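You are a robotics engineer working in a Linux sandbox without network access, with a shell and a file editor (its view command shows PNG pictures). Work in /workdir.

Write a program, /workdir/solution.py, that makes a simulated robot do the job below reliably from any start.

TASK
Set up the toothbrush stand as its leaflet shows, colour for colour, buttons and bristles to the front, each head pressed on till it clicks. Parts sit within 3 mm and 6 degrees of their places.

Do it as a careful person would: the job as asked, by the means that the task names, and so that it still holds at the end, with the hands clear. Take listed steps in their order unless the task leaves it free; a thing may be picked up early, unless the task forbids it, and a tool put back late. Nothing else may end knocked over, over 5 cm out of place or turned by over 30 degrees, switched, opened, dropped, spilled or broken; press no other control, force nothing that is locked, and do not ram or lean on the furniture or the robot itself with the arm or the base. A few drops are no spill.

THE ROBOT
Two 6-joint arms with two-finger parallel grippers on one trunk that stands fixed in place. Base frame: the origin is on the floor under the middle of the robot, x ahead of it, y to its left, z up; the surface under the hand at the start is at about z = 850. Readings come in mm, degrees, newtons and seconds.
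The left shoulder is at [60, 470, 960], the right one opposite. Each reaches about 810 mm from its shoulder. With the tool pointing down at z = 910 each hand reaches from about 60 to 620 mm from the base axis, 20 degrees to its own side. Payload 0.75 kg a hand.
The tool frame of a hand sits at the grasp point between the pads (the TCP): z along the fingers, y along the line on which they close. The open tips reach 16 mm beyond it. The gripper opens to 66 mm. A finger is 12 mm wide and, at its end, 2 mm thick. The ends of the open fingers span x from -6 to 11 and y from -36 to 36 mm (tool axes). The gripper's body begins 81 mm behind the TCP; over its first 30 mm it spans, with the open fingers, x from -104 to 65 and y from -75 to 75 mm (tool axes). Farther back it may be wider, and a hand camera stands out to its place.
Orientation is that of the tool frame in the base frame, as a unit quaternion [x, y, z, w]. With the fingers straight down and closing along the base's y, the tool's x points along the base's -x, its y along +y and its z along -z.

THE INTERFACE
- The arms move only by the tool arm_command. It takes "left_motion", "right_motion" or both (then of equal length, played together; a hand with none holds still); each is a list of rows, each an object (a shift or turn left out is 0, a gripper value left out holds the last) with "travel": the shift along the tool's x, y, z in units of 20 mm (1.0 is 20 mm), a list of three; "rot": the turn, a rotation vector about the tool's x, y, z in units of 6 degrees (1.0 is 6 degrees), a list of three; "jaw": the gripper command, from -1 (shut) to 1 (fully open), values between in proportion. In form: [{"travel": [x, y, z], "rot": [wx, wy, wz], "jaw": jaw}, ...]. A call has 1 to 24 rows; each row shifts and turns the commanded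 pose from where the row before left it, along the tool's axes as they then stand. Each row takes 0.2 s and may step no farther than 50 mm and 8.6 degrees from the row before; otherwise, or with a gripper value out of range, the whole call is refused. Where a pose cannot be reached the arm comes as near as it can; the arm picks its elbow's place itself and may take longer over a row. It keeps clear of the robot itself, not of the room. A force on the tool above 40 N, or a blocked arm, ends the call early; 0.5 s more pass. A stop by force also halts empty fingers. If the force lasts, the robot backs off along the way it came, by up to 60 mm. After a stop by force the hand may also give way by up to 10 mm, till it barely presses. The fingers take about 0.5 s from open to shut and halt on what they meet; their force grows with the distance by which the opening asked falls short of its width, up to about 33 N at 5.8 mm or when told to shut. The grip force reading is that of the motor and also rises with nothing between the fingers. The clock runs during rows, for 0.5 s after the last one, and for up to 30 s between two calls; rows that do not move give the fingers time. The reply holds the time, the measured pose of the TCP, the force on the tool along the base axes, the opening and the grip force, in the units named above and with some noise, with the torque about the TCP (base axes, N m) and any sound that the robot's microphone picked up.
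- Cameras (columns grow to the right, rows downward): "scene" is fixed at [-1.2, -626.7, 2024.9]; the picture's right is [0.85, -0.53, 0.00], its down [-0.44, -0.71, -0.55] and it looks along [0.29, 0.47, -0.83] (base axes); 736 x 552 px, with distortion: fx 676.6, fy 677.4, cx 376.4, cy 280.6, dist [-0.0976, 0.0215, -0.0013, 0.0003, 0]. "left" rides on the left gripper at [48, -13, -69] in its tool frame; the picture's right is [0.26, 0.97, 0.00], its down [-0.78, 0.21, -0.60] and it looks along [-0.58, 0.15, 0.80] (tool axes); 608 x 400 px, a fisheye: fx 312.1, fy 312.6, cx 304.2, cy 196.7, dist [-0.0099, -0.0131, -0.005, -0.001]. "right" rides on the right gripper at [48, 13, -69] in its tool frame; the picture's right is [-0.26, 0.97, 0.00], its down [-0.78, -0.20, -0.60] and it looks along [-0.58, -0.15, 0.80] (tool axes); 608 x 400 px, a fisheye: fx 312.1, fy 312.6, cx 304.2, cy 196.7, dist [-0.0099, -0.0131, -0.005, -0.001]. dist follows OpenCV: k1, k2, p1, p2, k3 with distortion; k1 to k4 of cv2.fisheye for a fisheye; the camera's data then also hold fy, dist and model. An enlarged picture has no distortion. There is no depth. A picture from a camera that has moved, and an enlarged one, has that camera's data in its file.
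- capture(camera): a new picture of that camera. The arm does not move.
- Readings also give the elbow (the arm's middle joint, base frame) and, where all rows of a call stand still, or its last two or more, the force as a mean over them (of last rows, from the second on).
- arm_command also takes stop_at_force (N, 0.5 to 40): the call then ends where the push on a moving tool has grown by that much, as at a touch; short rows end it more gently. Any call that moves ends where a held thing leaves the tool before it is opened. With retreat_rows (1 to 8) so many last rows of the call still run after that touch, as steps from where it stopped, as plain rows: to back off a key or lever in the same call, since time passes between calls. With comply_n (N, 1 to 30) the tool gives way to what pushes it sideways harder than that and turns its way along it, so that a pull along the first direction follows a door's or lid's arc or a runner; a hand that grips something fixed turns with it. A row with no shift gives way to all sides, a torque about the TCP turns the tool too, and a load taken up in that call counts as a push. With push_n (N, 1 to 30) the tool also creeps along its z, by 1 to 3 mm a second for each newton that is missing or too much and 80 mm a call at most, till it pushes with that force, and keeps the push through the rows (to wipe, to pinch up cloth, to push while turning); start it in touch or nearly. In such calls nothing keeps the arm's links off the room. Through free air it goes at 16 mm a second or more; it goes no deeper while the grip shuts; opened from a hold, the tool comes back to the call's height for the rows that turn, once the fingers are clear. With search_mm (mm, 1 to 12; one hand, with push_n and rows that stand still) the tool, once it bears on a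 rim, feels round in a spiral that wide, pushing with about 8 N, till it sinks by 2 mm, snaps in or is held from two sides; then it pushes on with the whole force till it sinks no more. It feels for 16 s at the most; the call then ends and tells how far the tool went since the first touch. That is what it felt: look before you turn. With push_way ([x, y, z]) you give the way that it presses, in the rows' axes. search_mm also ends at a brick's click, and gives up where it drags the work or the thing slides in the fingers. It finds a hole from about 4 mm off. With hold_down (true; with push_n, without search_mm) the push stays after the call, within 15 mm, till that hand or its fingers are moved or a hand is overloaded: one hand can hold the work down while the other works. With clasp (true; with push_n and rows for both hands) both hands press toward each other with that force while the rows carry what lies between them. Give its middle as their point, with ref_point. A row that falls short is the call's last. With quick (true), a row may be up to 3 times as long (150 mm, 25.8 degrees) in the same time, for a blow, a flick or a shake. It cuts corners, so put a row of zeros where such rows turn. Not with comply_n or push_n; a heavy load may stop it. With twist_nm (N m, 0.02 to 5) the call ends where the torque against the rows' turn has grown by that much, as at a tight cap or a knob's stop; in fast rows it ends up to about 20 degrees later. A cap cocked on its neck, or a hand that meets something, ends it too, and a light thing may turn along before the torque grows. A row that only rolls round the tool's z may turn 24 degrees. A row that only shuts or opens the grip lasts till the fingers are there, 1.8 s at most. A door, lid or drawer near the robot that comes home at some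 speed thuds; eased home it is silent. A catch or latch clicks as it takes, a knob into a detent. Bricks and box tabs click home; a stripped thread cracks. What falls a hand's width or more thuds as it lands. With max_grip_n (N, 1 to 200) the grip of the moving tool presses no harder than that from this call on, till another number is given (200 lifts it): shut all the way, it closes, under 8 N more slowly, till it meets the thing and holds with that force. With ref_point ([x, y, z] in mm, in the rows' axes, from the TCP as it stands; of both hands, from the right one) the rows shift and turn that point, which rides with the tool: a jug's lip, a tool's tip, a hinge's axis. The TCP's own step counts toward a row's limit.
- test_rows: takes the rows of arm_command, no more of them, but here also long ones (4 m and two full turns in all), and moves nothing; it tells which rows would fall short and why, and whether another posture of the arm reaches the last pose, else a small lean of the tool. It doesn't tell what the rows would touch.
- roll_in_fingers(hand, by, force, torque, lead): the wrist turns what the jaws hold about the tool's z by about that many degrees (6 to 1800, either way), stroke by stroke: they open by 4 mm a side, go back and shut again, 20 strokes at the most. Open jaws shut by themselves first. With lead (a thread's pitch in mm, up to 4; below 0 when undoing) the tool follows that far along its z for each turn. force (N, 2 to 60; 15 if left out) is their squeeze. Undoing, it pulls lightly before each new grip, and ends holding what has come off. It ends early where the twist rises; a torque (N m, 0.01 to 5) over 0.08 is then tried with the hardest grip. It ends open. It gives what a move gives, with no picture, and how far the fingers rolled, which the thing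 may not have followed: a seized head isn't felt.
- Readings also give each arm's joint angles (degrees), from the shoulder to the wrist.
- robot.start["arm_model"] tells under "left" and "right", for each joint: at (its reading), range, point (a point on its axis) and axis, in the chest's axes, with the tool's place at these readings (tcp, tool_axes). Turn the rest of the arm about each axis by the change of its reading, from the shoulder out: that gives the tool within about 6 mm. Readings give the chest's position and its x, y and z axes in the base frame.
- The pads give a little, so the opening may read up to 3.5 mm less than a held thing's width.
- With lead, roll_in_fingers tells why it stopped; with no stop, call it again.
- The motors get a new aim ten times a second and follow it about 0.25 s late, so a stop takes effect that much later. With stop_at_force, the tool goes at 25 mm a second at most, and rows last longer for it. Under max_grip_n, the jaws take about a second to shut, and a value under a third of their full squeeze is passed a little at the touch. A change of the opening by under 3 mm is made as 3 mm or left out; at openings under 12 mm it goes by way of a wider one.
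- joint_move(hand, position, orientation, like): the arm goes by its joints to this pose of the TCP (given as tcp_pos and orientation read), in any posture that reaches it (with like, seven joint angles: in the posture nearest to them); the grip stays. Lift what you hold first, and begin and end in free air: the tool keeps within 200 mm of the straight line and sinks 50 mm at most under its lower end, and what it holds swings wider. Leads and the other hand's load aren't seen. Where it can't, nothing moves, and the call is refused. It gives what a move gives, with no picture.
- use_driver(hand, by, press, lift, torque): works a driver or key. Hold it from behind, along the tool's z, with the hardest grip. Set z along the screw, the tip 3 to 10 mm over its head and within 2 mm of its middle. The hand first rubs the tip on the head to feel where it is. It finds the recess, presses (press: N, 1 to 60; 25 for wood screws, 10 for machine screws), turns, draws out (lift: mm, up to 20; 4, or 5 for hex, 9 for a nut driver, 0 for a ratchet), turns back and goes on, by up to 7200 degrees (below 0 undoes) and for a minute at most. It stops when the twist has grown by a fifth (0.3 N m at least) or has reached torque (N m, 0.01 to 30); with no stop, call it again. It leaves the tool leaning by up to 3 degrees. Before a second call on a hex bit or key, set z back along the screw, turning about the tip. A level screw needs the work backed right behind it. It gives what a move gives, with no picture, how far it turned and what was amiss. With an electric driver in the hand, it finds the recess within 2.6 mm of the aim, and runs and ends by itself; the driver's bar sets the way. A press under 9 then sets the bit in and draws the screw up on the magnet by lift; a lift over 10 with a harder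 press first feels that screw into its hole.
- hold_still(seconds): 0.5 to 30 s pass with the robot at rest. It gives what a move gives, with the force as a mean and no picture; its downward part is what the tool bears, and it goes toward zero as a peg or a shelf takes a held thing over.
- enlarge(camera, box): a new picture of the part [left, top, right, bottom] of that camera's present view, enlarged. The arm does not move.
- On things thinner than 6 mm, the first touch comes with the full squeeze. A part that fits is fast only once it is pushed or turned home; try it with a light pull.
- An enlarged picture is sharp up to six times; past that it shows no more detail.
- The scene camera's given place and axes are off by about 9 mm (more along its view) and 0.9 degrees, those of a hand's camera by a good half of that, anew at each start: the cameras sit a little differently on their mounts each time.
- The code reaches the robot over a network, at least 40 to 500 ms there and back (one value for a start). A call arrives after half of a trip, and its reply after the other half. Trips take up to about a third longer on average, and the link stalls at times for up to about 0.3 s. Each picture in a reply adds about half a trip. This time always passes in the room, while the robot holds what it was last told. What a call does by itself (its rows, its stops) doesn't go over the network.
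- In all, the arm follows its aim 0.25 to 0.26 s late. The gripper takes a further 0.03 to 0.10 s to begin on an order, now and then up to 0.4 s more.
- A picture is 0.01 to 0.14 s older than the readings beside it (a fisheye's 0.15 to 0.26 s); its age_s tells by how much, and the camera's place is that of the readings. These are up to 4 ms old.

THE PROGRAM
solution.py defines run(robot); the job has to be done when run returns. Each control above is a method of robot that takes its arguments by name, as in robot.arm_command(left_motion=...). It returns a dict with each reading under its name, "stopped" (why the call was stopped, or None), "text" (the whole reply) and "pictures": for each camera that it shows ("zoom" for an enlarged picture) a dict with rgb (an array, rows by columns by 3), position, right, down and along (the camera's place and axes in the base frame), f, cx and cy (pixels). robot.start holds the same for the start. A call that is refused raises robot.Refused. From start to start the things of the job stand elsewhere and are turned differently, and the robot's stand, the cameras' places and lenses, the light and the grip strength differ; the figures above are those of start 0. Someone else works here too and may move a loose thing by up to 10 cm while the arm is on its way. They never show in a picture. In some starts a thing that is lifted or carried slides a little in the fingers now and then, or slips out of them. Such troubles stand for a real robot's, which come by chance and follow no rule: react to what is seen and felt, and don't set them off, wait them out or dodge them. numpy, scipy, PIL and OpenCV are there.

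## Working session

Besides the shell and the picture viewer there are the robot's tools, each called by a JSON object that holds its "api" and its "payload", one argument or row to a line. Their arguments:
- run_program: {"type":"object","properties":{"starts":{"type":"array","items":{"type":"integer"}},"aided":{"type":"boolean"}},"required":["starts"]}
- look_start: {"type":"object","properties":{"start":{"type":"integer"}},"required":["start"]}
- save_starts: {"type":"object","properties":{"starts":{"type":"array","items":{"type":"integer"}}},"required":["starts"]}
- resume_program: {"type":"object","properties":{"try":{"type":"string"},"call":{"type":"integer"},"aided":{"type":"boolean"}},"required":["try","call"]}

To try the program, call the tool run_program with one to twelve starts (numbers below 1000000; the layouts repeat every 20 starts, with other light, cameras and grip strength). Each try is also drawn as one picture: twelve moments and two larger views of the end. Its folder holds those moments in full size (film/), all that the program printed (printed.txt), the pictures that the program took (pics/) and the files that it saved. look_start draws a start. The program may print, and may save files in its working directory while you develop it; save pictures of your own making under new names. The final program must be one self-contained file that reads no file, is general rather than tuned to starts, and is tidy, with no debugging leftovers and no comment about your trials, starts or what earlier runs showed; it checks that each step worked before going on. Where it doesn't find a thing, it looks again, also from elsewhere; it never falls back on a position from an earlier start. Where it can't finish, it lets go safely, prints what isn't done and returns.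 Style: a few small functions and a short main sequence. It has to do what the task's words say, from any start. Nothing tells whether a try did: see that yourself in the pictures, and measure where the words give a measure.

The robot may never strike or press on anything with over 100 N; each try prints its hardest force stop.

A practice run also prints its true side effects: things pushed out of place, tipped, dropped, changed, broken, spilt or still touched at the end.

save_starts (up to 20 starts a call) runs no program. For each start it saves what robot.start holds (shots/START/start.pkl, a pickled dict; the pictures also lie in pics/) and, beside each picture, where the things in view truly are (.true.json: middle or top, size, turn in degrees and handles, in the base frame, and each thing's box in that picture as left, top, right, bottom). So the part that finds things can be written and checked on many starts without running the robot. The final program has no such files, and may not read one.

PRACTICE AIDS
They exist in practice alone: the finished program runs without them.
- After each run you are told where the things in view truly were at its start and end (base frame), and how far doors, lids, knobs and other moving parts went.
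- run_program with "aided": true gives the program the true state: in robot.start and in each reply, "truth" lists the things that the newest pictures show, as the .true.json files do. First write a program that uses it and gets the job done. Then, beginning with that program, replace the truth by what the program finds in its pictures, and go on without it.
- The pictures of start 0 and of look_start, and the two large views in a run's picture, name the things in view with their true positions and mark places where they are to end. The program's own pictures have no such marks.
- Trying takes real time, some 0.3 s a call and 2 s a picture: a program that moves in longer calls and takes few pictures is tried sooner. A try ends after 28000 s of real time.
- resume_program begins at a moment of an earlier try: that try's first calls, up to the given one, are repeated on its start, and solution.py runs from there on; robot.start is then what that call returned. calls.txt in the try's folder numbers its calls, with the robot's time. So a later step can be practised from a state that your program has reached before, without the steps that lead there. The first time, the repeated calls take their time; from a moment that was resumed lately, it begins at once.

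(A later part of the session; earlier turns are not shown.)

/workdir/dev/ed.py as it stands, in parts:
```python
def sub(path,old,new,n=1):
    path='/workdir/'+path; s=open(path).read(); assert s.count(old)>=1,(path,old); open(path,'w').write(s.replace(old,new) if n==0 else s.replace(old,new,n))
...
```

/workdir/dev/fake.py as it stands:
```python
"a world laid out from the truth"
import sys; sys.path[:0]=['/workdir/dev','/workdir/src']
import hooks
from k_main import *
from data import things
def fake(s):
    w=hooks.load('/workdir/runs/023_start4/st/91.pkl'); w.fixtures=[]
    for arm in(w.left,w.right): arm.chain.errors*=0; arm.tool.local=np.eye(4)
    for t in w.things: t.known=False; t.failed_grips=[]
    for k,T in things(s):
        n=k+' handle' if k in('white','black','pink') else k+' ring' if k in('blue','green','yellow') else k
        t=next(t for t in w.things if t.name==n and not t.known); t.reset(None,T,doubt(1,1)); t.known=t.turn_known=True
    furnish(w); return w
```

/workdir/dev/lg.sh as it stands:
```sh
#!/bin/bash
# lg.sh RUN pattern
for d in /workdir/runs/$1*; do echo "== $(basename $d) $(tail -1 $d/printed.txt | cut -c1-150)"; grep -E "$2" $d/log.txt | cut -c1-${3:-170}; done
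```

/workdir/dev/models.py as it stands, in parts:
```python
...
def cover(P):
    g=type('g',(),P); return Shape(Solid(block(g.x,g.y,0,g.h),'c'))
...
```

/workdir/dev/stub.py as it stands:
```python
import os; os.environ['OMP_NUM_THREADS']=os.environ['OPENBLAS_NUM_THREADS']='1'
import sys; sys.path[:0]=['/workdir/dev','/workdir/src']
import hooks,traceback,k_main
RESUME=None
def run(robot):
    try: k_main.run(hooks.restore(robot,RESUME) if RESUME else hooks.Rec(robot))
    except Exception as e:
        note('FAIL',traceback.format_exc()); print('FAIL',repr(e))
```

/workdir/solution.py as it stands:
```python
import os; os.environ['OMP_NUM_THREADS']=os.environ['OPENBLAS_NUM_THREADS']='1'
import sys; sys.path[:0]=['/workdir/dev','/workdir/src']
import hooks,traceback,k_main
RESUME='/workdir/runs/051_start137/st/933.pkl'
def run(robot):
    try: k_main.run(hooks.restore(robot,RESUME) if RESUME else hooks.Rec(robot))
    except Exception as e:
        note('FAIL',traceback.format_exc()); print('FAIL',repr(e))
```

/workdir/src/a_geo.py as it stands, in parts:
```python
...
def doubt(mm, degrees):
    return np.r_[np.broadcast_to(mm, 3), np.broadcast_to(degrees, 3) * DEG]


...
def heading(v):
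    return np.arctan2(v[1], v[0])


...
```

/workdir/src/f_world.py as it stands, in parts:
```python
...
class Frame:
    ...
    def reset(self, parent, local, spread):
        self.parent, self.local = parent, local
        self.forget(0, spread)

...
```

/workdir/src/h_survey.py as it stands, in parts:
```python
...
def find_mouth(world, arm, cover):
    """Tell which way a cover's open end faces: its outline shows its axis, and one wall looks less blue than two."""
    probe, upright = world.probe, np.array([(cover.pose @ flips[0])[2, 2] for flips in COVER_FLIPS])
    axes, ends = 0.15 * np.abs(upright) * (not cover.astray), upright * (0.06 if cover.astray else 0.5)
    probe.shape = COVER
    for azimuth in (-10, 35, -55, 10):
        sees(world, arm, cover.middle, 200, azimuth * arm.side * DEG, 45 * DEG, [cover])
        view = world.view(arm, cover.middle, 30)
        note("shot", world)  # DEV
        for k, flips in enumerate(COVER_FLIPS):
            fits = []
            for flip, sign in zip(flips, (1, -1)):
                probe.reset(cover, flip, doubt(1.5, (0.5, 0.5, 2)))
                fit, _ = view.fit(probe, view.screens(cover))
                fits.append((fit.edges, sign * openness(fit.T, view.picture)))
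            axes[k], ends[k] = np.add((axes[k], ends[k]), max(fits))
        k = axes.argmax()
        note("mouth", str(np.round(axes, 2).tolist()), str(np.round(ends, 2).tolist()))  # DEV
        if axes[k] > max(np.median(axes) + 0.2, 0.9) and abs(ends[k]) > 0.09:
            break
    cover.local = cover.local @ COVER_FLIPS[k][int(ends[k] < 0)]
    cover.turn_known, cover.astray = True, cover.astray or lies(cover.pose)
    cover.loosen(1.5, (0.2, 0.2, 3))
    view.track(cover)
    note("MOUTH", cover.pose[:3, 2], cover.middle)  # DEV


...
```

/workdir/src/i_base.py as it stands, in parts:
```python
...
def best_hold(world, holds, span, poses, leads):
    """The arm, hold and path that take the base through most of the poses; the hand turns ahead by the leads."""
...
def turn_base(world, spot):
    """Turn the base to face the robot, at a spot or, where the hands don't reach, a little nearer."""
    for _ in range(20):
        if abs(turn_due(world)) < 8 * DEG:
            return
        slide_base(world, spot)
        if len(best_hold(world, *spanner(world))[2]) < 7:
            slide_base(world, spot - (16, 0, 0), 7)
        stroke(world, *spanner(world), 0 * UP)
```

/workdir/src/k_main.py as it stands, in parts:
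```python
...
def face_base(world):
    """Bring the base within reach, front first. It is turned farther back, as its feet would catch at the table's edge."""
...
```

{"api": "resume_program", "payload": {
  "try": "051_start137",
  "call": 933,
  "aided": true
}}

```text
start 137: the program ran to its end; ended at 1967 s after 493 calls; force stops 0; side effects: none; picture: runs/053_start137/film.png
truly, at the start (base frame, mm): toothbrush stand base middle [425.0, -14.0, 869.0], turned 109.0 degrees; brush holder bar middle [361.0, 277.0, 864.0], turned -93.0 degrees; white toothbrush handle middle [434.0, 263.0, 937.0], turned -68.0 degrees; blue ring middle [506.0, 191.0, 865.0], turned -93.0 degrees; bristle cover middle [444.0, -212.0, 867.0], turned -92.0 degrees; black toothbrush handle middle [431.0, 195.0, 937.0], turned -123.0 degrees; yellow ring middle [514.0, 327.0, 865.0], turned -93.0 degrees; bristle cover middle [409.0, -336.0, 867.0], turned 45.0 degrees; pink toothbrush handle middle [438.0, 331.0, 937.0], turned -83.0 degrees; green ring middle [510.0, 259.0, 865.0], turned -93.0 degrees; bristle cover middle [606.0, -327.0, 860.0], turned 178.0 degrees; rinse cup middle [507.0, -233.0, 895.0], turned -42.0 degrees; mint toothpaste tube middle [455.0, -397.0, 917.0], turned -17.0 degrees; purple floss box middle [528.0, -388.0, 879.0], turned 61.0 degrees; sonic brush head middle [372.0, -209.0, 893.0], turned -112.0 degrees; sonic brush head middle [370.0, -270.0, 893.0], turned -77.0 degrees
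truly, at the end (base frame, mm): toothbrush stand base middle [353.0, -12.0, 869.0], turned -95.0 degrees; brush holder bar middle [381.0, -14.0, 881.0], turned -95.0 degrees; white toothbrush handle middle [387.0, 51.0, 954.0], turned -93.0 degrees; blue ring middle [386.0, 50.0, 1012.0], turned 148.0 degrees; bristle cover middle [378.0, -13.0, 1083.0], turned -4.0 degrees; black toothbrush handle middle [381.0, -13.0, 954.0], turned -95.0 degrees; yellow ring middle [380.0, -13.0, 1012.0], turned 12.0 degrees; bristle cover middle [384.0, 52.0, 1083.0], turned 175.0 degrees; pink toothbrush handle middle [376.0, -79.0, 954.0], turned -95.0 degrees; green ring middle [376.0, -79.0, 1012.0], turned -14.0 degrees; bristle cover middle [373.0, -79.0, 1083.0], turned -92.0 degrees; rinse cup middle [330.0, 69.0, 912.0], turned -15.0 degrees; mint toothpaste tube middle [323.0, -8.0, 934.0], turned 86.0 degrees; purple floss box middle [317.0, -85.0, 896.0], turned 86.0 degrees; sonic brush head middle [385.0, 51.0, 1055.0], turned -94.0 degrees; sonic brush head middle [374.0, -79.0, 1055.0], turned -95.0 degrees
The stand is set up.
```

```bash
cd /workdir; dev/lg.sh 053 "BALKED|STOPPED|LOST|FAIL|AGAIN|MOUTH|mouth|plan|END|down|held" 220 | head -60; cp dev/stub.py solution.py
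```

```text
== 053_start137 The stand is set up.
[968] mouth [1.08, 0.41, 0.6] [0.53, -0.0, 0.02]
[968] MOUTH [ 0. -0.  1.] [ 443.7 -211.   867. ]
[974] mouth [0.93, 0.56, 0.96] [0.6, 0.0, 0.1]
[978] mouth [1.58, 1.03, 1.81] [0.7, 0.1, 0.2]
[978] MOUTH [ 1. -0.  0.] [ 605.5 -326.5  860.1]
[985] mouth [1.04, 0.57, 0.59] [0.59, 0.06, 0.04]
[985] MOUTH [-0.  0.  1.] [ 406.8 -335.4  867.4]
[985] plan cover right 0.9 (((0, 0, 17, 45, 9, 0), (1, 0, 17, 45, 9, 180)), 180)
[995] held [-1.7  0.3  2.1  0.4 -1.2  0.3]
[1021] down [ 1.8 -2.   0.4 -0.3  0.4  0. ] [3.3 6.4 4.7]
[1033] END cover True False [ 1.3 -1.2  0.4 -3.1  0.1  0.1]
[1048] mouth [0.97, 0.69, 0.54] [0.1, -0.16, -0.0]
[1048] MOUTH [ 1. -0. -0.] [ 606.8 -327.3  858.8]
[1048] plan cover right 0.4 (((0, 0, 17, 35, 9, 90), (1, 0, 17, 35, 9, 180)), 90)
[1059] held [ 0.1 -1.1 -1.8  0.7  0.1  0. ]
[1095] down [ 2.2  1.   0.1  0.5 -0.9 -0.8] [3.6 4.7 5.3]
[1107] END cover True False [ 1.2  0.4  0.4 -0.2 -1.  -0.5]
[1119] mouth [0.96, 0.82, 0.51] [0.1, -0.16, -0.0]
[1123] mouth [1.81, 1.49, 1.13] [0.2, -0.26, -0.1]
[1123] MOUTH [ 1. -0. -0.] [ 607.2 -327.6  858.4]
[1123] plan cover right 0.7 (((0, 1, 17, 35, 9, 90), (1, 1, 17, 35, 9, 90)), 0)
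[1137] held [-1.6 -0.4 -0.2  0.2 -0.5 -3.8]
[1153] down [ 0.   1.5  0.5  0.4 -0.9  0. ] [-2.6 -5.7  7.3]
[1164] mouth [0.8, 0.61, 0.48] [0.0, -0.01, -0.02]
[1168] mouth [1.59, 1.17, 0.93] [0.04, -0.01, -0.01]
[1176] mouth [2.44, 1.6, 1.32] [0.08, -0.02, 0.07]
[1184] mouth [3.23, 2.11, 2.12] [0.08, -0.0, 0.06]
[1184] MOUTH [ 0. -1. -0.] [ 357.1 -238.4  865.5]
[1184] plan cover right 2.4 (((0, 0, 17, 60, 12, 0), (1, 0, 17, 60, 12, 180)), 180)
[1197] held [ 0.4  0.  -0.1  1.4  0.3  0.1]
[1228] down [ 1.5 -0.5  0.9 -0.9 -4.1  1.2] [0.5 0.2 4. ]
[1240] END cover True False [-0.  -1.   0.4 -1.9 -0.3  2.1]
[1249] plan cup right 0.3 (((0, 0, 40, 55, 7.0, 70), (1, 0, 40, 55, 7.0, 100)), 30)
[1263] held [ 1.2  0.3 -0.3 -0.2 -1.4 -0. ]
[1292] down [-0.7 -0.2  0.8  0.5  0.7  3.6] [ 0.6 -0.2  1.3]
[1302] END cup True False [-0.9 -0.4 -0.3 -0.1 -0.1 -0.1]
[1312] plan tube right 0.8 (((0, 0, 29, 50, 7.0, 290), (1, 0, 29, 50, 7.0, 110)), 180)
[1324] held [-3.5  1.4  1.1  0.5  2.4 -0.2]
[1346] down [-0.  -0.3  1.5 -1.4 -2.   0. ] [-0.1 -1.   3.9]
[1358] END tube True False [ 1.   0.   0.2  0.2 -0.1  2.2]
[1365] plan floss right 0.6 (((0, 0, 38, 55, 7.0, 0), (1, 0, 38, 55, 7.0, 180)), 180)
[1378] held [ 0.6  1.2 -0.1  0.9 -0.4 -0.3]
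[1398] down [-0.2 -1.1  1.1 -0.3  0.2  0. ] [1.3 0.2 2. ]
[1408] END floss True False [-0.5 -0.7 -0.1 -0.5  0.1  0.3]
```

View /workdir/runs/053_start137/film.png

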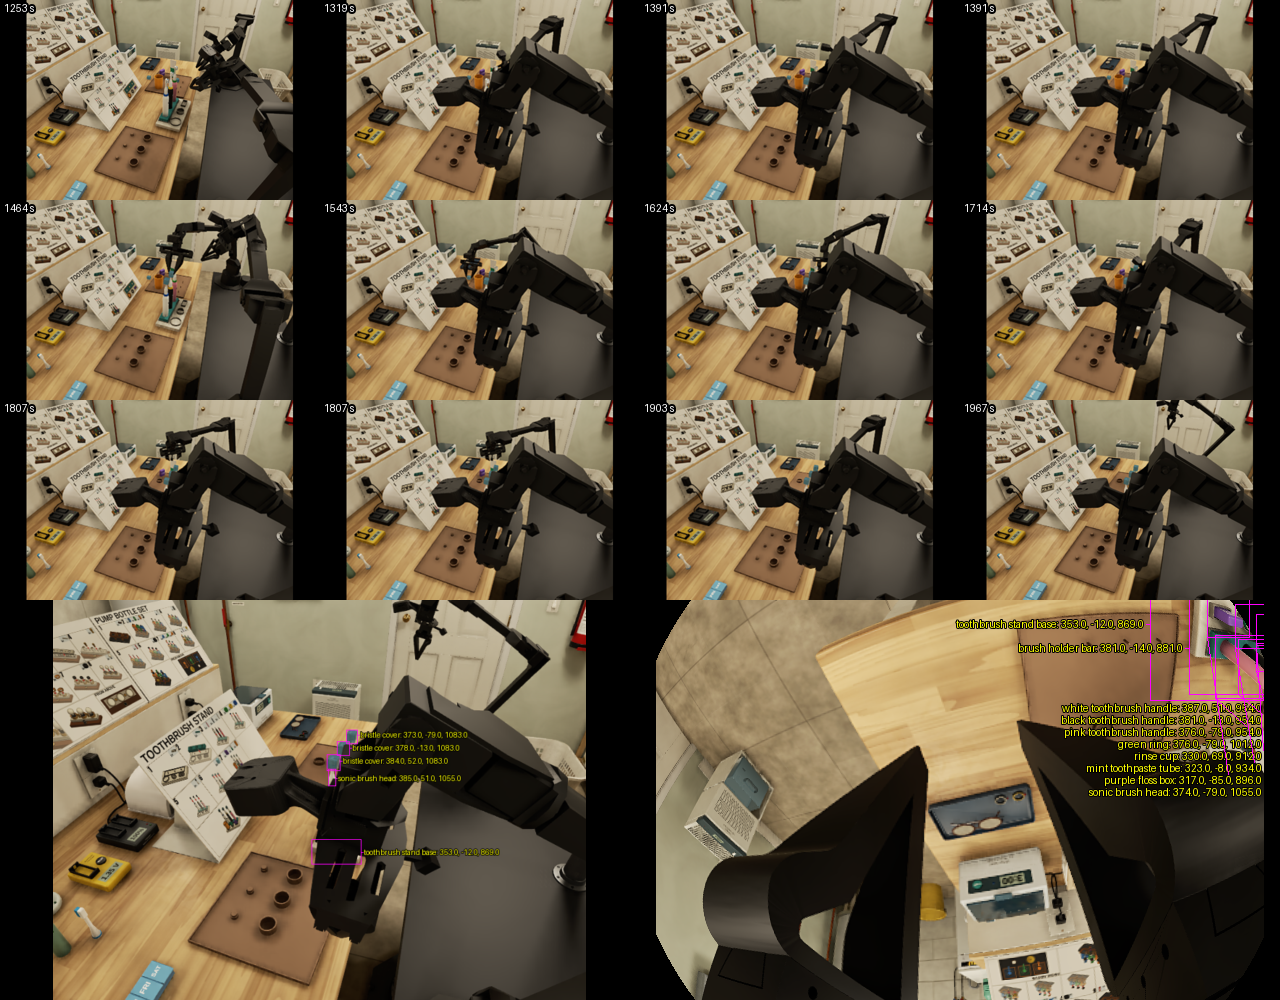

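```bash
cd /workdir; python - <<'E'
import sys; sys.path[:0]=['/workdir/dev']
from ed import *
sub(H,"""    probe.shape = COVER
""","""    ends[0] += 0.06 * cover.turn_known
    probe.shape = COVER
""")
E
cp dev/stub.py solution.py; export OMP_NUM_THREADS=1 OPENBLAS_NUM_THREADS=1; cat > tmp/tb4.py <<'E'
import sys; sys.path[:0]=['/workdir/dev']
from fake import *
import i_base,k_main
def st(world,holds,span,poses,leads,push):
    arm,hold,path=best_hold(world,holds,span,poses,leads)
    T=poses[min(len(path),len(poses) if span>30 else 9)-1]; world.base.reset(None,T,doubt(1,1))
    print('  ',arm.hand,span,len(path),T[:2,3].round(),round(heading(T[:,0])/DEG))
i_base.stroke=st
for s in (8,19):
    w=fake(s); print(s); face_base(w)
E
python tmp/tb4.py
```

```text
8
   right 39.6 12 [409.  27.] 15
   left 39.6 5 [393.  27.] 15
   left 25.5 20 [393.  27.] -1
   left 39.6 5 [409.  27.] -1
   left 25.5 20 [409.  27.] -17
   left 25.5 20 [409.  27.] -33
   left 25.5 20 [409.  27.] -48
   right 25.5 16 [409.  27.] -63
   right 25.5 12 [409.  27.] -79
   left 25.5 8 [409.  27.] -90
   left 39.6 11 [361.  18.] -90
19
   left 39.6 9 [403.  42.] 81
   left 25.5 20 [403.  42.] 65
   left 25.5 20 [403.  42.] 49
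   left 39.6 5 [387.  42.] 49
   left 25.5 20 [387.  42.] 33
   left 39.6 5 [403.  42.] 33
   left 25.5 20 [403.  42.] 17
   left 25.5 20 [403.  42.] 1
   left 25.5 20 [403.  42.] -15
   left 25.5 20 [403.  42.] -31
   left 25.5 20 [403.  42.] -47
   left 25.5 16 [403.  42.] -62
   left 25.5 12 [403.  42.] -78
   left 25.5 8 [403.  42.] -90
   left 39.6 11 [355.  18.] -90
```

```bash
cd /workdir; sed -i 's/slide_base(world, spot - (16, 0, 0), 7)/slide_base(world, spot - (14, 0, 0), 7)/' src/i_base.py; export OMP_NUM_THREADS=1 OPENBLAS_NUM_THREADS=1; python tmp/tb4.py | head -8; cat solution.py | grep RESUME=
```

```text
8
   right 39.6 12 [409.  27.] 15
   left 39.6 5 [395.  27.] 15
   left 25.5 20 [395.  27.] -1
   left 25.5 20 [395.  27.] -17
   left 25.5 20 [395.  27.] -33
   left 25.5 20 [395.  27.] -48
   left 25.5 16 [395.  27.] -63
RESUME=None
```

{"api": "run_program", "payload": {
  "starts": [148,150,139,133,122,177,127,125],
  "aided": true
}}

```text
start 148: the program ran to its end; ended at 2157 s after 1549 calls; force stops 0; side effects: none; picture: runs/054_start148/film.png
truly, at the start (base frame, mm): toothbrush stand base middle [456.0, -4.0, 869.0], turned 14.0 degrees; brush holder bar middle [367.0, 305.0, 864.0], turned -89.0 degrees; white toothbrush handle middle [442.0, 297.0, 937.0], turned -64.0 degrees; blue ring middle [519.0, 230.0, 865.0], turned -89.0 degrees; bristle cover middle [431.0, -213.0, 867.0], turned -69.0 degrees; black toothbrush handle middle [443.0, 229.0, 937.0], turned -119.0 degrees; yellow ring middle [516.0, 366.0, 865.0], turned -89.0 degrees; bristle cover middle [409.0, -258.0, 867.0], turned -177.0 degrees; pink toothbrush handle middle [440.0, 365.0, 937.0], turned -79.0 degrees; green ring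 middle [518.0, 298.0, 865.0], turned -89.0 degrees; bristle cover middle [458.0, -307.0, 867.0], turned 120.0 degrees; rinse cup middle [535.0, -152.0, 895.0], turned 171.0 degrees; mint toothpaste tube middle [519.0, -254.0, 917.0], turned -86.0 degrees; purple floss box middle [539.0, -315.0, 879.0], turned 4.0 degrees; sonic brush head middle [358.0, -171.0, 893.0], turned -106.0 degrees; sonic brush head middle [362.0, -232.0, 893.0], turned -71.0 degrees
truly, at the end (base frame, mm): toothbrush stand base middle [371.0, 24.0, 869.0], turned -92.0 degrees; brush holder bar middle [399.0, 23.0, 881.0], turned -92.0 degrees; white toothbrush handle middle [402.0, 87.0, 954.0], turned -92.0 degrees; blue ring middle [402.0, 87.0, 1012.0], turned 149.0 degrees; bristle cover middle [398.0, 88.0, 1083.0], turned 176.0 degrees; black toothbrush handle middle [400.0, 23.0, 954.0], turned -93.0 degrees; yellow ring middle [400.0, 23.0, 1012.0], turned 19.0 degrees; bristle cover middle [397.0, 24.0, 1083.0], turned -92.0 degrees; pink toothbrush handle middle [396.0, -42.0, 954.0], turned -92.0 degrees; green ring middle [397.0, -42.0, 1012.0], turned -17.0 degrees; bristle cover middle [394.0, -41.0, 1083.0], turned -91.0 degrees; rinse cup middle [346.0, 103.0, 912.0], turned 179.0 degrees; mint toothpaste tube middle [341.0, 24.0, 934.0], turned -91.0 degrees; purple floss box middle [338.0, -51.0, 896.0], turned -91.0 degrees; sonic brush head middle [400.0, 88.0, 1055.0], turned -94.0 degrees; sonic brush head middle [395.0, -42.0, 1055.0], turned -92.0 degrees
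The stand is set up.

start 150: the program ran to its end; ended at 2495 s after 1740 calls; force stops 0; side effects: none; picture: runs/054_start150/film.png
truly, at the start (base frame, mm): toothbrush stand base middle [523.0, 18.0, 869.0], turned 92.0 degrees; brush holder bar middle [381.0, 32.0, 859.0], turned 72.0 degrees; white toothbrush handle middle [442.0, 270.0, 937.0], turned -65.0 degrees; blue ring middle [518.0, 202.0, 865.0], turned -90.0 degrees; bristle cover middle [462.0, -247.0, 867.0], turned 178.0 degrees; black toothbrush handle middle [442.0, 202.0, 937.0], turned -120.0 degrees; yellow ring middle [518.0, 338.0, 865.0], turned -90.0 degrees; bristle cover middle [408.0, -292.0, 867.0], turned 164.0 degrees; pink toothbrush handle middle [442.0, 338.0, 937.0], turned -80.0 degrees; green ring middle [518.0, 270.0, 865.0], turned -90.0 degrees; bristle cover middle [354.0, -413.0, 867.0], turned 71.0 degrees; rinse cup middle [523.0, -244.0, 895.0], turned -99.0 degrees; mint toothpaste tube middle [472.0, -332.0, 917.0], turned -14.0 degrees; purple floss box middle [416.0, -331.0, 879.0], turned 167.0 degrees; sonic brush head middle [371.0, -211.0, 893.0], turned -119.0 degrees; sonic brush head middle [361.0, -271.0, 893.0], turned -84.0 degrees
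truly, at the end (base frame, mm): toothbrush stand base middle [374.0, -16.0, 869.0], turned -84.0 degrees; brush holder bar middle [402.0, -13.0, 881.0], turned 96.0 degrees; white toothbrush handle middle [395.0, 52.0, 954.0], turned -87.0 degrees; blue ring middle [395.0, 52.0, 1012.0], turned -175.0 degrees; bristle cover middle [399.0, -12.0, 1083.0], turned -84.0 degrees; black toothbrush handle middle [402.0, -12.0, 954.0], turned -84.0 degrees; yellow ring middle [402.0, -12.0, 1012.0], turned -66.0 degrees; bristle cover middle [406.0, -77.0, 1083.0], turned -84.0 degrees; pink toothbrush handle middle [409.0, -78.0, 954.0], turned -82.0 degrees; green ring middle [408.0, -77.0, 1012.0], turned -49.0 degrees; bristle cover middle [392.0, 52.0, 1083.0], turned -175.0 degrees; rinse cup middle [338.0, 59.0, 912.0], turned -73.0 degrees; mint toothpaste tube middle [344.0, -19.0, 934.0], turned -82.0 degrees; purple floss box middle [351.0, -93.0, 896.0], turned -84.0 degrees; sonic brush head middle [394.0, 52.0, 1055.0], turned -85.0 degrees; sonic brush head middle [407.0, -78.0, 1055.0], turned -84.0 degrees
The stand is set up.

start 139: the program ran to its end; ended at 2066 s after 1562 calls; force stops 0; side effects: none; picture: runs/054_start139/film.png
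truly, at the start (base frame, mm): toothbrush stand base middle [443.0, 54.0, 869.0], turned 81.0 degrees; brush holder bar middle [361.0, 336.0, 864.0], turned -89.0 degrees; white toothbrush handle middle [435.0, 328.0, 937.0], turned -64.0 degrees; blue ring middle [513.0, 262.0, 865.0], turned -89.0 degrees; bristle cover middle [406.0, -243.0, 867.0], turned 88.0 degrees; black toothbrush handle middle [437.0, 260.0, 937.0], turned -119.0 degrees; yellow ring middle [510.0, 398.0, 865.0], turned -89.0 degrees; bristle cover middle [495.0, -359.0, 867.0], turned 81.0 degrees; pink toothbrush handle middle [434.0, 396.0, 937.0], turned -79.0 degrees; green ring middle [511.0, 330.0, 865.0], turned -89.0 degrees; bristle cover middle [378.0, -339.0, 867.0], turned 10.0 degrees; rinse cup middle [522.0, -180.0, 895.0], turned -90.0 degrees; mint toothpaste tube middle [438.0, -362.0, 917.0], turned -7.0 degrees; purple floss box middle [546.0, -352.0, 879.0], turned 25.0 degrees; sonic brush head middle [366.0, -171.0, 893.0], turned -110.0 degrees; sonic brush head middle [366.0, -232.0, 893.0], turned -75.0 degrees
truly, at the end (base frame, mm): toothbrush stand base middle [349.0, 26.0, 869.0], turned -94.0 degrees; brush holder bar middle [377.0, 25.0, 881.0], turned -94.0 degrees; white toothbrush handle middle [381.0, 89.0, 954.0], turned -93.0 degrees; blue ring middle [382.0, 89.0, 1012.0], turned 138.0 degrees; bristle cover middle [378.0, 91.0, 1083.0], turned 176.0 degrees; black toothbrush handle middle [377.0, 24.0, 954.0], turned -93.0 degrees; yellow ring middle [377.0, 25.0, 1012.0], turned -63.0 degrees; bristle cover middle [370.0, -41.0, 1083.0], turned -4.0 degrees; pink toothbrush handle middle [373.0, -41.0, 954.0], turned -95.0 degrees; green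 ring middle [373.0, -40.0, 1012.0], turned -82.0 degrees; bristle cover middle [374.0, 24.0, 1083.0], turned 177.0 degrees; rinse cup middle [324.0, 106.0, 912.0], turned -71.0 degrees; mint toothpaste tube middle [319.0, 27.0, 934.0], turned -93.0 degrees; purple floss box middle [314.0, -46.0, 896.0], turned 88.0 degrees; sonic brush head middle [380.0, 89.0, 1055.0], turned -95.0 degrees; sonic brush head middle [375.0, 25.0, 1055.0], turned -94.0 degrees
The stand is set up.

start 133: the program ran to its end; ended at 1927 s after 1438 calls; force stops 0; side effects: none; picture: runs/054_start133/film.png
truly, at the start (base frame, mm): toothbrush stand base middle [429.0, -38.0, 869.0], turned -27.0 degrees; brush holder bar middle [364.0, 283.0, 864.0], turned -92.0 degrees; white toothbrush handle middle [437.0, 270.0, 937.0], turned -67.0 degrees; blue ring middle [510.0, 199.0, 865.0], turned -92.0 degrees; bristle cover middle [477.0, -228.0, 867.0], turned -97.0 degrees; black toothbrush handle middle [434.0, 202.0, 937.0], turned -122.0 degrees; yellow ring middle [516.0, 335.0, 865.0], turned -92.0 degrees; bristle cover middle [476.0, -291.0, 867.0], turned 134.0 degrees; pink toothbrush handle middle [440.0, 338.0, 937.0], turned -82.0 degrees; green ring middle [513.0, 267.0, 865.0], turned -92.0 degrees; bristle cover middle [458.0, -395.0, 867.0], turned -98.0 degrees; rinse cup middle [550.0, -250.0, 895.0], turned 174.0 degrees; mint toothpaste tube middle [527.0, -388.0, 917.0], turned -38.0 degrees; purple floss box middle [422.0, -340.0, 879.0], turned -21.0 degrees; sonic brush head middle [373.0, -222.0, 893.0], turned -113.0 degrees; sonic brush head middle [370.0, -283.0, 893.0], turned -78.0 degrees
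truly, at the end (base frame, mm): toothbrush stand base middle [368.0, -13.0, 869.0], turned -85.0 degrees; brush holder bar middle [397.0, -11.0, 881.0], turned -85.0 degrees; white toothbrush handle middle [391.0, 54.0, 954.0], turned -84.0 degrees; blue ring middle [391.0, 54.0, 1012.0], turned -103.0 degrees; bristle cover middle [388.0, 52.0, 1083.0], turned 6.0 degrees; black toothbrush handle middle [397.0, -11.0, 954.0], turned -86.0 degrees; yellow ring middle [397.0, -11.0, 1012.0], turned -67.0 degrees; bristle cover middle [400.0, -77.0, 1083.0], turned -85.0 degrees; pink toothbrush handle middle [403.0, -76.0, 954.0], turned -80.0 degrees; green ring middle [403.0, -76.0, 1012.0], turned -60.0 degrees; bristle cover middle [394.0, -10.0, 1083.0], turned -85.0 degrees; rinse cup middle [333.0, 61.0, 912.0], turned -169.0 degrees; mint toothpaste tube middle [338.0, -15.0, 934.0], turned -84.0 degrees; purple floss box middle [345.0, -92.0, 896.0], turned 96.0 degrees; sonic brush head middle [395.0, -11.0, 1055.0], turned -85.0 degrees; sonic brush head middle [401.0, -76.0, 1055.0], turned -86.0 degrees
Once more: the cover has turned in the fingers.
The stand is set up.

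start 122: the program ran to its end; ended at 2380 s after 1586 calls; force stops 0; side effects: none; picture: runs/054_start122/film.png
truly, at the start (base frame, mm): toothbrush stand base middle [453.0, 38.0, 869.0], turned -6.0 degrees; brush holder bar middle [411.0, 382.0, 864.0], turned -85.0 degrees; white toothbrush handle middle [485.0, 378.0, 937.0], turned -60.0 degrees; blue ring middle [566.0, 316.0, 865.0], turned -85.0 degrees; bristle cover middle [580.0, -297.0, 867.0], turned 93.0 degrees; black toothbrush handle middle [491.0, 310.0, 937.0], turned -115.0 degrees; yellow ring middle [555.0, 452.0, 865.0], turned -85.0 degrees; bristle cover middle [464.0, -152.0, 867.0], turned 105.0 degrees; pink toothbrush handle middle [480.0, 446.0, 937.0], turned -75.0 degrees; green ring middle [561.0, 384.0, 865.0], turned -85.0 degrees; bristle cover middle [451.0, -313.0, 867.0], turned -64.0 degrees; rinse cup middle [532.0, -104.0, 895.0], turned -30.0 degrees; mint toothpaste tube middle [506.0, -205.0, 917.0], turned -158.0 degrees; purple floss box middle [520.0, -263.0, 879.0], turned -102.0 degrees; sonic brush head middle [414.0, -118.0, 893.0], turned -104.0 degrees; sonic brush head middle [420.0, -179.0, 893.0], turned -69.0 degrees
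truly, at the end (base frame, mm): toothbrush stand base middle [407.0, 85.0, 869.0], turned -89.0 degrees; brush holder bar middle [435.0, 85.0, 881.0], turned -89.0 degrees; white toothbrush handle middle [434.0, 150.0, 954.0], turned -87.0 degrees; blue ring middle [434.0, 150.0, 1012.0], turned 151.0 degrees; bristle cover middle [432.0, 151.0, 1083.0], turned 1.0 degrees; black toothbrush handle middle [435.0, 86.0, 954.0], turned -90.0 degrees; yellow ring middle [435.0, 86.0, 1012.0], turned -63.0 degrees; bristle cover middle [434.0, 19.0, 1083.0], turned -179.0 degrees; pink toothbrush handle middle [437.0, 20.0, 954.0], turned -89.0 degrees; green ring middle [438.0, 20.0, 1012.0], turned -21.0 degrees; bristle cover middle [432.0, 86.0, 1083.0], turned -180.0 degrees; rinse cup middle [376.0, 161.0, 912.0], turned 1.0 degrees; mint toothpaste tube middle [377.0, 85.0, 934.0], turned -88.0 degrees; purple floss box middle [379.0, 9.0, 896.0], turned -87.0 degrees; sonic brush head middle [433.0, 150.0, 1055.0], turned -89.0 degrees; sonic brush head middle [436.0, 20.0, 1055.0], turned -89.0 degrees
The stand is set up.

start 177: the program ran to its end; ended at 2569 s after 1801 calls; force stops 0; side effects: none; picture: runs/054_start177/film.png
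truly, at the start (base frame, mm): toothbrush stand base middle [425.0, -14.0, 869.0], turned 109.0 degrees; brush holder bar middle [361.0, 277.0, 864.0], turned -93.0 degrees; white toothbrush handle middle [434.0, 263.0, 937.0], turned -68.0 degrees; blue ring middle [506.0, 191.0, 865.0], turned -93.0 degrees; bristle cover middle [444.0, -212.0, 867.0], turned -92.0 degrees; black toothbrush handle middle [431.0, 195.0, 937.0], turned -123.0 degrees; yellow ring middle [514.0, 327.0, 865.0], turned -93.0 degrees; bristle cover middle [409.0, -336.0, 867.0], turned 45.0 degrees; pink toothbrush handle middle [438.0, 331.0, 937.0], turned -83.0 degrees; green ring middle [510.0, 259.0, 865.0], turned -93.0 degrees; bristle cover middle [606.0, -327.0, 860.0], turned 178.0 degrees; rinse cup middle [507.0, -233.0, 895.0], turned -42.0 degrees; mint toothpaste tube middle [455.0, -397.0, 917.0], turned -17.0 degrees; purple floss box middle [528.0, -388.0, 879.0], turned 61.0 degrees; sonic brush head middle [372.0, -209.0, 893.0], turned -112.0 degrees; sonic brush head middle [370.0, -270.0, 893.0], turned -77.0 degrees
truly, at the end (base frame, mm): toothbrush stand base middle [350.0, -13.0, 869.0], turned -92.0 degrees; brush holder bar middle [378.0, -14.0, 881.0], turned -92.0 degrees; white toothbrush handle middle [380.0, 52.0, 954.0], turned -94.0 degrees; blue ring middle [380.0, 52.0, 1012.0], turned -135.0 degrees; bristle cover middle [378.0, 54.0, 1083.0], turned -2.0 degrees; black toothbrush handle middle [378.0, -13.0, 954.0], turned -92.0 degrees; yellow ring middle [378.0, -13.0, 1012.0], turned 7.0 degrees; bristle cover middle [375.0, -13.0, 1083.0], turned 178.0 degrees; pink toothbrush handle middle [375.0, -78.0, 954.0], turned -93.0 degrees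; green ring middle [376.0, -79.0, 1012.0], turned -83.0 degrees; bristle cover middle [372.0, -78.0, 1083.0], turned -93.0 degrees; rinse cup middle [324.0, 67.0, 912.0], turned -25.0 degrees; mint toothpaste tube middle [320.0, -12.0, 934.0], turned 88.0 degrees; purple floss box middle [316.0, -85.0, 896.0], turned 88.0 degrees; sonic brush head middle [379.0, 52.0, 1055.0], turned -92.0 degrees; sonic brush head middle [374.0, -78.0, 1055.0], turned -93.0 degrees
Once more: the floss doesn't go in.
The stand is set up.

start 127: the program ran to its end; ended at 2133 s after 1341 calls; force stops 0; side effects: none; picture: runs/054_start127/film.png
truly, at the start (base frame, mm): toothbrush stand base middle [496.0, -10.0, 869.0], turned -143.0 degrees; brush holder bar middle [416.0, 268.0, 864.0], turned -94.0 degrees; white toothbrush handle middle [489.0, 253.0, 937.0], turned -69.0 degrees; blue ring middle [560.0, 181.0, 865.0], turned -94.0 degrees; bristle cover middle [471.0, -374.0, 867.0], turned -75.0 degrees; black toothbrush handle middle [484.0, 185.0, 937.0], turned -124.0 degrees; yellow ring middle [569.0, 316.0, 865.0], turned -94.0 degrees; bristle cover middle [408.0, -376.0, 867.0], turned 51.0 degrees; pink toothbrush handle middle [493.0, 321.0, 937.0], turned -84.0 degrees; green ring middle [565.0, 248.0, 865.0], turned -94.0 degrees; bristle cover middle [498.0, -281.0, 867.0], turned -41.0 degrees; rinse cup middle [584.0, -221.0, 895.0], turned -137.0 degrees; mint toothpaste tube middle [566.0, -314.0, 917.0], turned -95.0 degrees; purple floss box middle [472.0, -197.0, 879.0], turned -164.0 degrees; sonic brush head middle [420.0, -207.0, 893.0], turned -115.0 degrees; sonic brush head middle [414.0, -268.0, 893.0],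 turned -80.0 degrees
truly, at the end (base frame, mm): toothbrush stand base middle [410.0, -9.0, 869.0], turned -97.0 degrees; brush holder bar middle [438.0, -12.0, 881.0], turned -97.0 degrees; white toothbrush handle middle [446.0, 53.0, 954.0], turned -96.0 degrees; blue ring middle [446.0, 53.0, 1012.0], turned 164.0 degrees; bristle cover middle [435.0, -11.0, 1083.0], turned -97.0 degrees; black toothbrush handle middle [438.0, -13.0, 954.0], turned -96.0 degrees; yellow ring middle [438.0, -13.0, 1012.0], turned -9.0 degrees; bristle cover middle [444.0, 55.0, 1083.0], turned 172.0 degrees; pink toothbrush handle middle [429.0, -77.0, 954.0], turned -99.0 degrees; green ring middle [429.0, -77.0, 1012.0], turned -21.0 degrees; bristle cover middle [427.0, -75.0, 1083.0], turned -8.0 degrees; rinse cup middle [390.0, 72.0, 912.0], turned -102.0 degrees; mint toothpaste tube middle [380.0, -6.0, 934.0], turned -98.0 degrees; purple floss box middle [371.0, -79.0, 896.0], turned 83.0 degrees; sonic brush head middle [436.0, -12.0, 1055.0], turned -97.0 degrees; sonic brush head middle [428.0, -76.0, 1055.0], turned -98.0 degrees
The stand is set up.

start 125: the program ran to its end; ended at 2241 s after 1587 calls; force stops 0; side effects: none; picture: runs/054_start125/film.png
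truly, at the start (base frame, mm): toothbrush stand base middle [387.0, 44.0, 869.0], turned 59.0 degrees; brush holder bar middle [317.0, 349.0, 864.0], turned -96.0 degrees; white toothbrush handle middle [389.0, 331.0, 937.0], turned -71.0 degrees; blue ring middle [457.0, 255.0, 865.0], turned -96.0 degrees; bristle cover middle [405.0, -183.0, 867.0], turned -100.0 degrees; black toothbrush handle middle [382.0, 263.0, 937.0], turned -126.0 degrees; yellow ring middle [472.0, 390.0, 865.0], turned -96.0 degrees; bristle cover middle [429.0, -291.0, 867.0], turned -40.0 degrees; pink toothbrush handle middle [397.0, 398.0, 937.0], turned -86.0 degrees; green ring middle [465.0, 323.0, 865.0], turned -96.0 degrees; bristle cover middle [361.0, -355.0, 867.0], turned -59.0 degrees; rinse cup middle [507.0, -186.0, 895.0], turned 79.0 degrees; mint toothpaste tube middle [473.0, -289.0, 917.0], turned -100.0 degrees; purple floss box middle [447.0, -397.0, 879.0], turned -13.0 degrees; sonic brush head middle [335.0, -171.0, 893.0], turned -120.0 degrees; sonic brush head middle [325.0, -231.0, 893.0], turned -85.0 degrees
truly, at the end (base frame, mm): toothbrush stand base middle [304.0, 27.0, 869.0], turned -86.0 degrees; brush holder bar middle [331.0, 30.0, 881.0], turned -85.0 degrees; white toothbrush handle middle [327.0, 94.0, 954.0], turned -85.0 degrees; blue ring middle [326.0, 95.0, 1012.0], turned 107.0 degrees; bristle cover middle [324.0, 96.0, 1083.0], turned 5.0 degrees; black toothbrush handle middle [332.0, 29.0, 954.0], turned -87.0 degrees; yellow ring middle [332.0, 29.0, 1012.0], turned -31.0 degrees; bristle cover middle [333.0, -34.0, 1083.0], turned 95.0 degrees; pink toothbrush handle middle [336.0, -35.0, 954.0], turned -86.0 degrees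; green ring middle [336.0, -35.0, 1012.0], turned -85.0 degrees; bristle cover middle [329.0, 30.0, 1083.0], turned 94.0 degrees; rinse cup middle [269.0, 102.0, 912.0], turned 93.0 degrees; mint toothpaste tube middle [274.0, 26.0, 934.0], turned -87.0 degrees; purple floss box middle [280.0, -49.0, 896.0], turned -86.0 degrees; sonic brush head middle [325.0, 94.0, 1055.0], turned -85.0 degrees; sonic brush head middle [334.0, -35.0, 1055.0], turned -85.0 degrees
The stand is set up.
```

```bash
cd /workdir; cat dev/judge.py; head -c 600 tmp/end047.txt; dev/lg.sh 054 "BALKED|STOPPED|LOST|FAIL|AGAIN|MOVED" 160 | head -70
```

```text
"judges transcribed true end poses: name x y z yaw; ..."
import sys,numpy as np
W=lambda a,p:(a+p/2)%p-p/2
PL=dict(bar=[(0,27.9,881)],w=[(-65,27.9,954)],k=[(0,27.9,954)],p=[(65,27.9,954)],b=[(-65,27.9,1012.4)],y=[(0,27.9,1012.4)],g=[(65,27.9,1012.4)],
  h=[(x,26.2,1055) for x in(-65,0,65)],c=[(x,25,1083) for x in(-65,0,65)],cup=[(-78,-28.9,912)],t=[(0,-30,934)],f=[(75,-30,896)])
PER=dict(bar=180,w=360,k=360,p=360,h=360,c=90,t=180,f=180)
for line in open(sys.argv[1]):
    s,rest=line.split(':'); items=[i.split() for i in rest.split(';')]; B=np.array(items[0][1:],float); a=np.radians(B[3]); R=np.array([[np.cos(a),np.sin(a),0],[-np.sin(a),np.cos(a),0],[0,0,1]])
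    d,t=[],[]
    for n,*v in items[1:]:
        v=np.array(v,float); p=R@(v[:3]-[B[0],B[1],0]); d.append((min(np.linalg.norm(p-q) for q in PL[n]),n))
        if n in PER: t.append((abs(W(v[3]-B[3],PER[n])),n))
    print(s,'worst mm',[(round(x,1),n) for x,n in sorted(d)[::-1][:3]],'worst deg',sorted(t)[::-1][:3])
96:B 314 37 869 -83;bar 342 40 881 -83;w 334 105 954 -82;b 334 105 1012 0;c 339 38 1083 -83;k 342 40 954 -81;y 342 40 1012 0;c 331 102 1083 99;p 350 -24 954 -82;g 350 -24 1012 0;c 347 -25 1083 8;cup 276 109 912 0;t 284 33 934 -84;f 293 -42 896 96;h 332 105 1055 -81;h 348 -24 1055 -83
84:B 352 -21 869 -84;bar 380 -18 881 -84;w 374 47 954 -85;b 374 47 1012 0;c 371 46 1083 95;k 381 -17 954 -85;y 381 -17 1012 0;c 384 -82 1083 -85;p 388 -82 954 -84;g 387 -82 1012 0;c 378 -18 1083 95;cup 317 55 912 0;t 322 -23 934 -84;f 330 -99 896 96;h 372 47 1055 -85;h 386 -82 1055 -85
81:B 317 -20 869 -88;bar 345== 054_start122 The stand is set up.
[104] STOPPED
[1546] AGAIN
== 054_start125 The stand is set up.
[427] AGAIN
[455] AGAIN
[1213] AGAIN
== 054_start127 The stand is set up.
[386] AGAIN
[1026] AGAIN
[1302] AGAIN
== 054_start133 The stand is set up.
[379] AGAIN
[1082] AGAIN
[1124] AGAIN
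[1129] LOST the cover has turned in the fingers
[1155] MOVED cover True [ 469.2 -290.7  853.3] [ 0. -0.  1.]
== 054_start139 The stand is set up.
== 054_start148 The stand is set up.
[319] AGAIN
[1313] AGAIN
[1332] AGAIN
== 054_start150 The stand is set up.
[98] STOPPED
[730] AGAIN
== 054_start177 The stand is set up.
[573] AGAIN
[1349] AGAIN
[1568] AGAIN
[1598] AGAIN
[1617] AGAIN
[1646] AGAIN
[1671] AGAIN
[1698] AGAIN
[1699] LOST the floss doesn't go in
```

```bash
cd /workdir; cat > tmp/end054.txt <<'E'
148:B 371 24 869 -92;bar 399 23 881 -92;w 402 87 954 -92;b 402 87 1012 0;c 398 88 1083 176;k 400 23 954 -93;y 400 23 1012 0;c 397 24 1083 -92;p 396 -42 954 -92;g 397 -42 1012 0;c 394 -41 1083 -91;cup 346 103 912 0;t 341 24 934 -91;f 338 -51 896 -91;h 400 88 1055 -94;h 395 -42 1055 -92
150:B 374 -16 869 -84;bar 402 -13 881 96;w 395 52 954 -87;b 395 52 1012 0;c 399 -12 1083 -84;k 402 -12 954 -84;y 402 -12 1012 0;c 406 -77 1083 -84;p 409 -78 954 -82;g 408 -77 1012 0;c 392 52 1083 -175;cup 338 59 912 0;t 344 -19 934 -82;f 351 -93 896 -84;h 394 52 1055 -85;h 407 -78 1055 -84
139:B 349 26 869 -94;bar 377 25 881 -94;w 381 89 954 -93;b 382 89 1012 0;c 378 91 1083 176;k 377 24 954 -93;y 377 25 1012 0;c 370 -41 1083 -4;p 373 -41 954 -95;g 373 -40 1012 0;c 374 24 1083 177;cup 324 106 912 0;t 319 27 934 -93;f 314 -46 896 88;h 380 89 1055 -95;h 375 25 1055 -94
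133:B 368 -13 869 -85;bar 397 -11 881 -85;w 391 54 954 -84;b 391 54 1012 0;c 388 52 1083 6;k 397 -11 954 -86;y 397 -11 1012 0;c 400 -77 1083 -85;p 403 -76 954 -80;g 403 -76 1012 0;c 394 -10 1083 -85;cup 333 61 912 0;t 338 -15 934 -84;f 345 -92 896 96;h 395 -11 1055 -85;h 401 -76 1055 -86
122:B 407 85 869 -89;bar 435 85 881 -89;w 434 150 954 -87;b 434 150 1012 0;c 432 151 1083 1;k 435 86 954 -90;y 435 86 1012 0;c 434 19 1083 -179;p 437 20 954 -89;g 438 20 1012 0;c 432 86 1083 -180;cup 376 161 912 0;t 377 85 934 -88;f 379 9 896 -87;h 433 150 1055 -89;h 436 20 1055 -89
177:B 350 -13 869 -92;bar 378 -14 881 -92;w 380 52 954 -94;b 380 52 1012 0;c 378 54 1083 -2;k 378 -13 954 -92;y 378 -13 1012 0;c 375 -13 1083 178;p 375 -78 954 -93;g 376 -79 1012 0;c 372 -78 1083 -93;cup 324 67 912 0;t 320 -12 934 88;f 316 -85 896 88;h 379 52 1055 -92;h 374 -78 1055 -93
127:B 410 -9 869 -97;bar 438 -12 881 -97;w 446 53 954 -96;b 446 53 1012 0;c 435 -11 1083 -97;k 438 -13 954 -96;y 438 -13 1012 0;c 444 55 1083 172;p 429 -77 954 -99;g 429 -77 1012 0;c 427 -75 1083 -8;cup 390 72 912 0;t 380 -6 934 -98;f 371 -79 896 83;h 436 -12 1055 -97;h 428 -76 1055 -98
125:B 304 27 869 -86;bar 331 30 881 -85;w 327 94 954 -85;b 326 95 1012 0;c 324 96 1083 5;k 332 29 954 -87;y 332 29 1012 0;c 333 -34 1083 95;p 336 -35 954 -86;g 336 -35 1012 0;c 329 30 1083 94;cup 269 102 912 0;t 274 26 934 -87;f 280 -49 896 -86;h 325 94 1055 -85;h 334 -35 1055 -85
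E
python dev/judge.py tmp/end054.txt | sed 's/np.float64//g'; grep -E "yaws|END (pink|head)|truth" runs/054_start133/log.txt | cut -c1-220 | sed -n 1,60p
```

```text
148 worst mm [((1.4), 'b'), ((1.3), 'c'), ((1.3), 'w')] worst deg [((2.0), 'h'), ((2.0), 'c'), ((1.0), 't')]
150 worst mm [((1.4), 'c'), ((1.2), 'f'), ((1.2), 'y')] worst deg [((3.0), 'w'), ((2.0), 't'), ((2.0), 'p')]
139 worst mm [((2.0), 'c'), ((1.6), 'cup'), ((1.1), 'g')] worst deg [((2.0), 'f'), ((1.0), 'w'), ((1.0), 't')]
133 worst mm [((2.1), 'c'), ((2.0), 'c'), ((1.7), 'g')] worst deg [((5.0), 'p'), ((1.0), 'w'), ((1.0), 't')]
122 worst mm [((2.1), 'g'), ((1.7), 'h'), ((1.7), 'c')] worst deg [((2.0), 'w'), ((2.0), 'f'), ((1.0), 't')]
177 worst mm [((3.0), 'c'), ((2.4), 'f'), ((1.1), 'p')] worst deg [((2.0), 'w'), ((1.0), 'p'), ((1.0), 'h')]
127 worst mm [((2.8), 'c'), ((1.6), 'c'), ((1.1), 'c')] worst deg [((2.0), 'p'), ((1.0), 'w'), ((1.0), 't')]
125 worst mm [((2.4), 'c'), ((2.2), 'c'), ((1.8), 'b')] worst deg [((1.0), 'w'), ((1.0), 't'), ((1.0), 'k')]
[262] END pink handle True False [-0.  -0.1  0.1  0.3  0.1  2.5]
[613] yaws pink handle [0.7]
[619] yaws white handle [-0.3]
[625] yaws black handle [-0.6]
[705] END head True True [ 0.1 -0.1 -0.   1.   1.2 -0.9]
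[767] END head True True [ 0.1 -0.3  0.2  1.3  1.1 -0.6]
[823] END head True True [-0.   0.4 -0.6 -2.3  0.8 -5.3]
[835] yaws pink handle [ 0.4 -6.2]
[882] yaws white handle [-1.  -2.1]
[890] yaws black handle [-2.5 -0.8]
```

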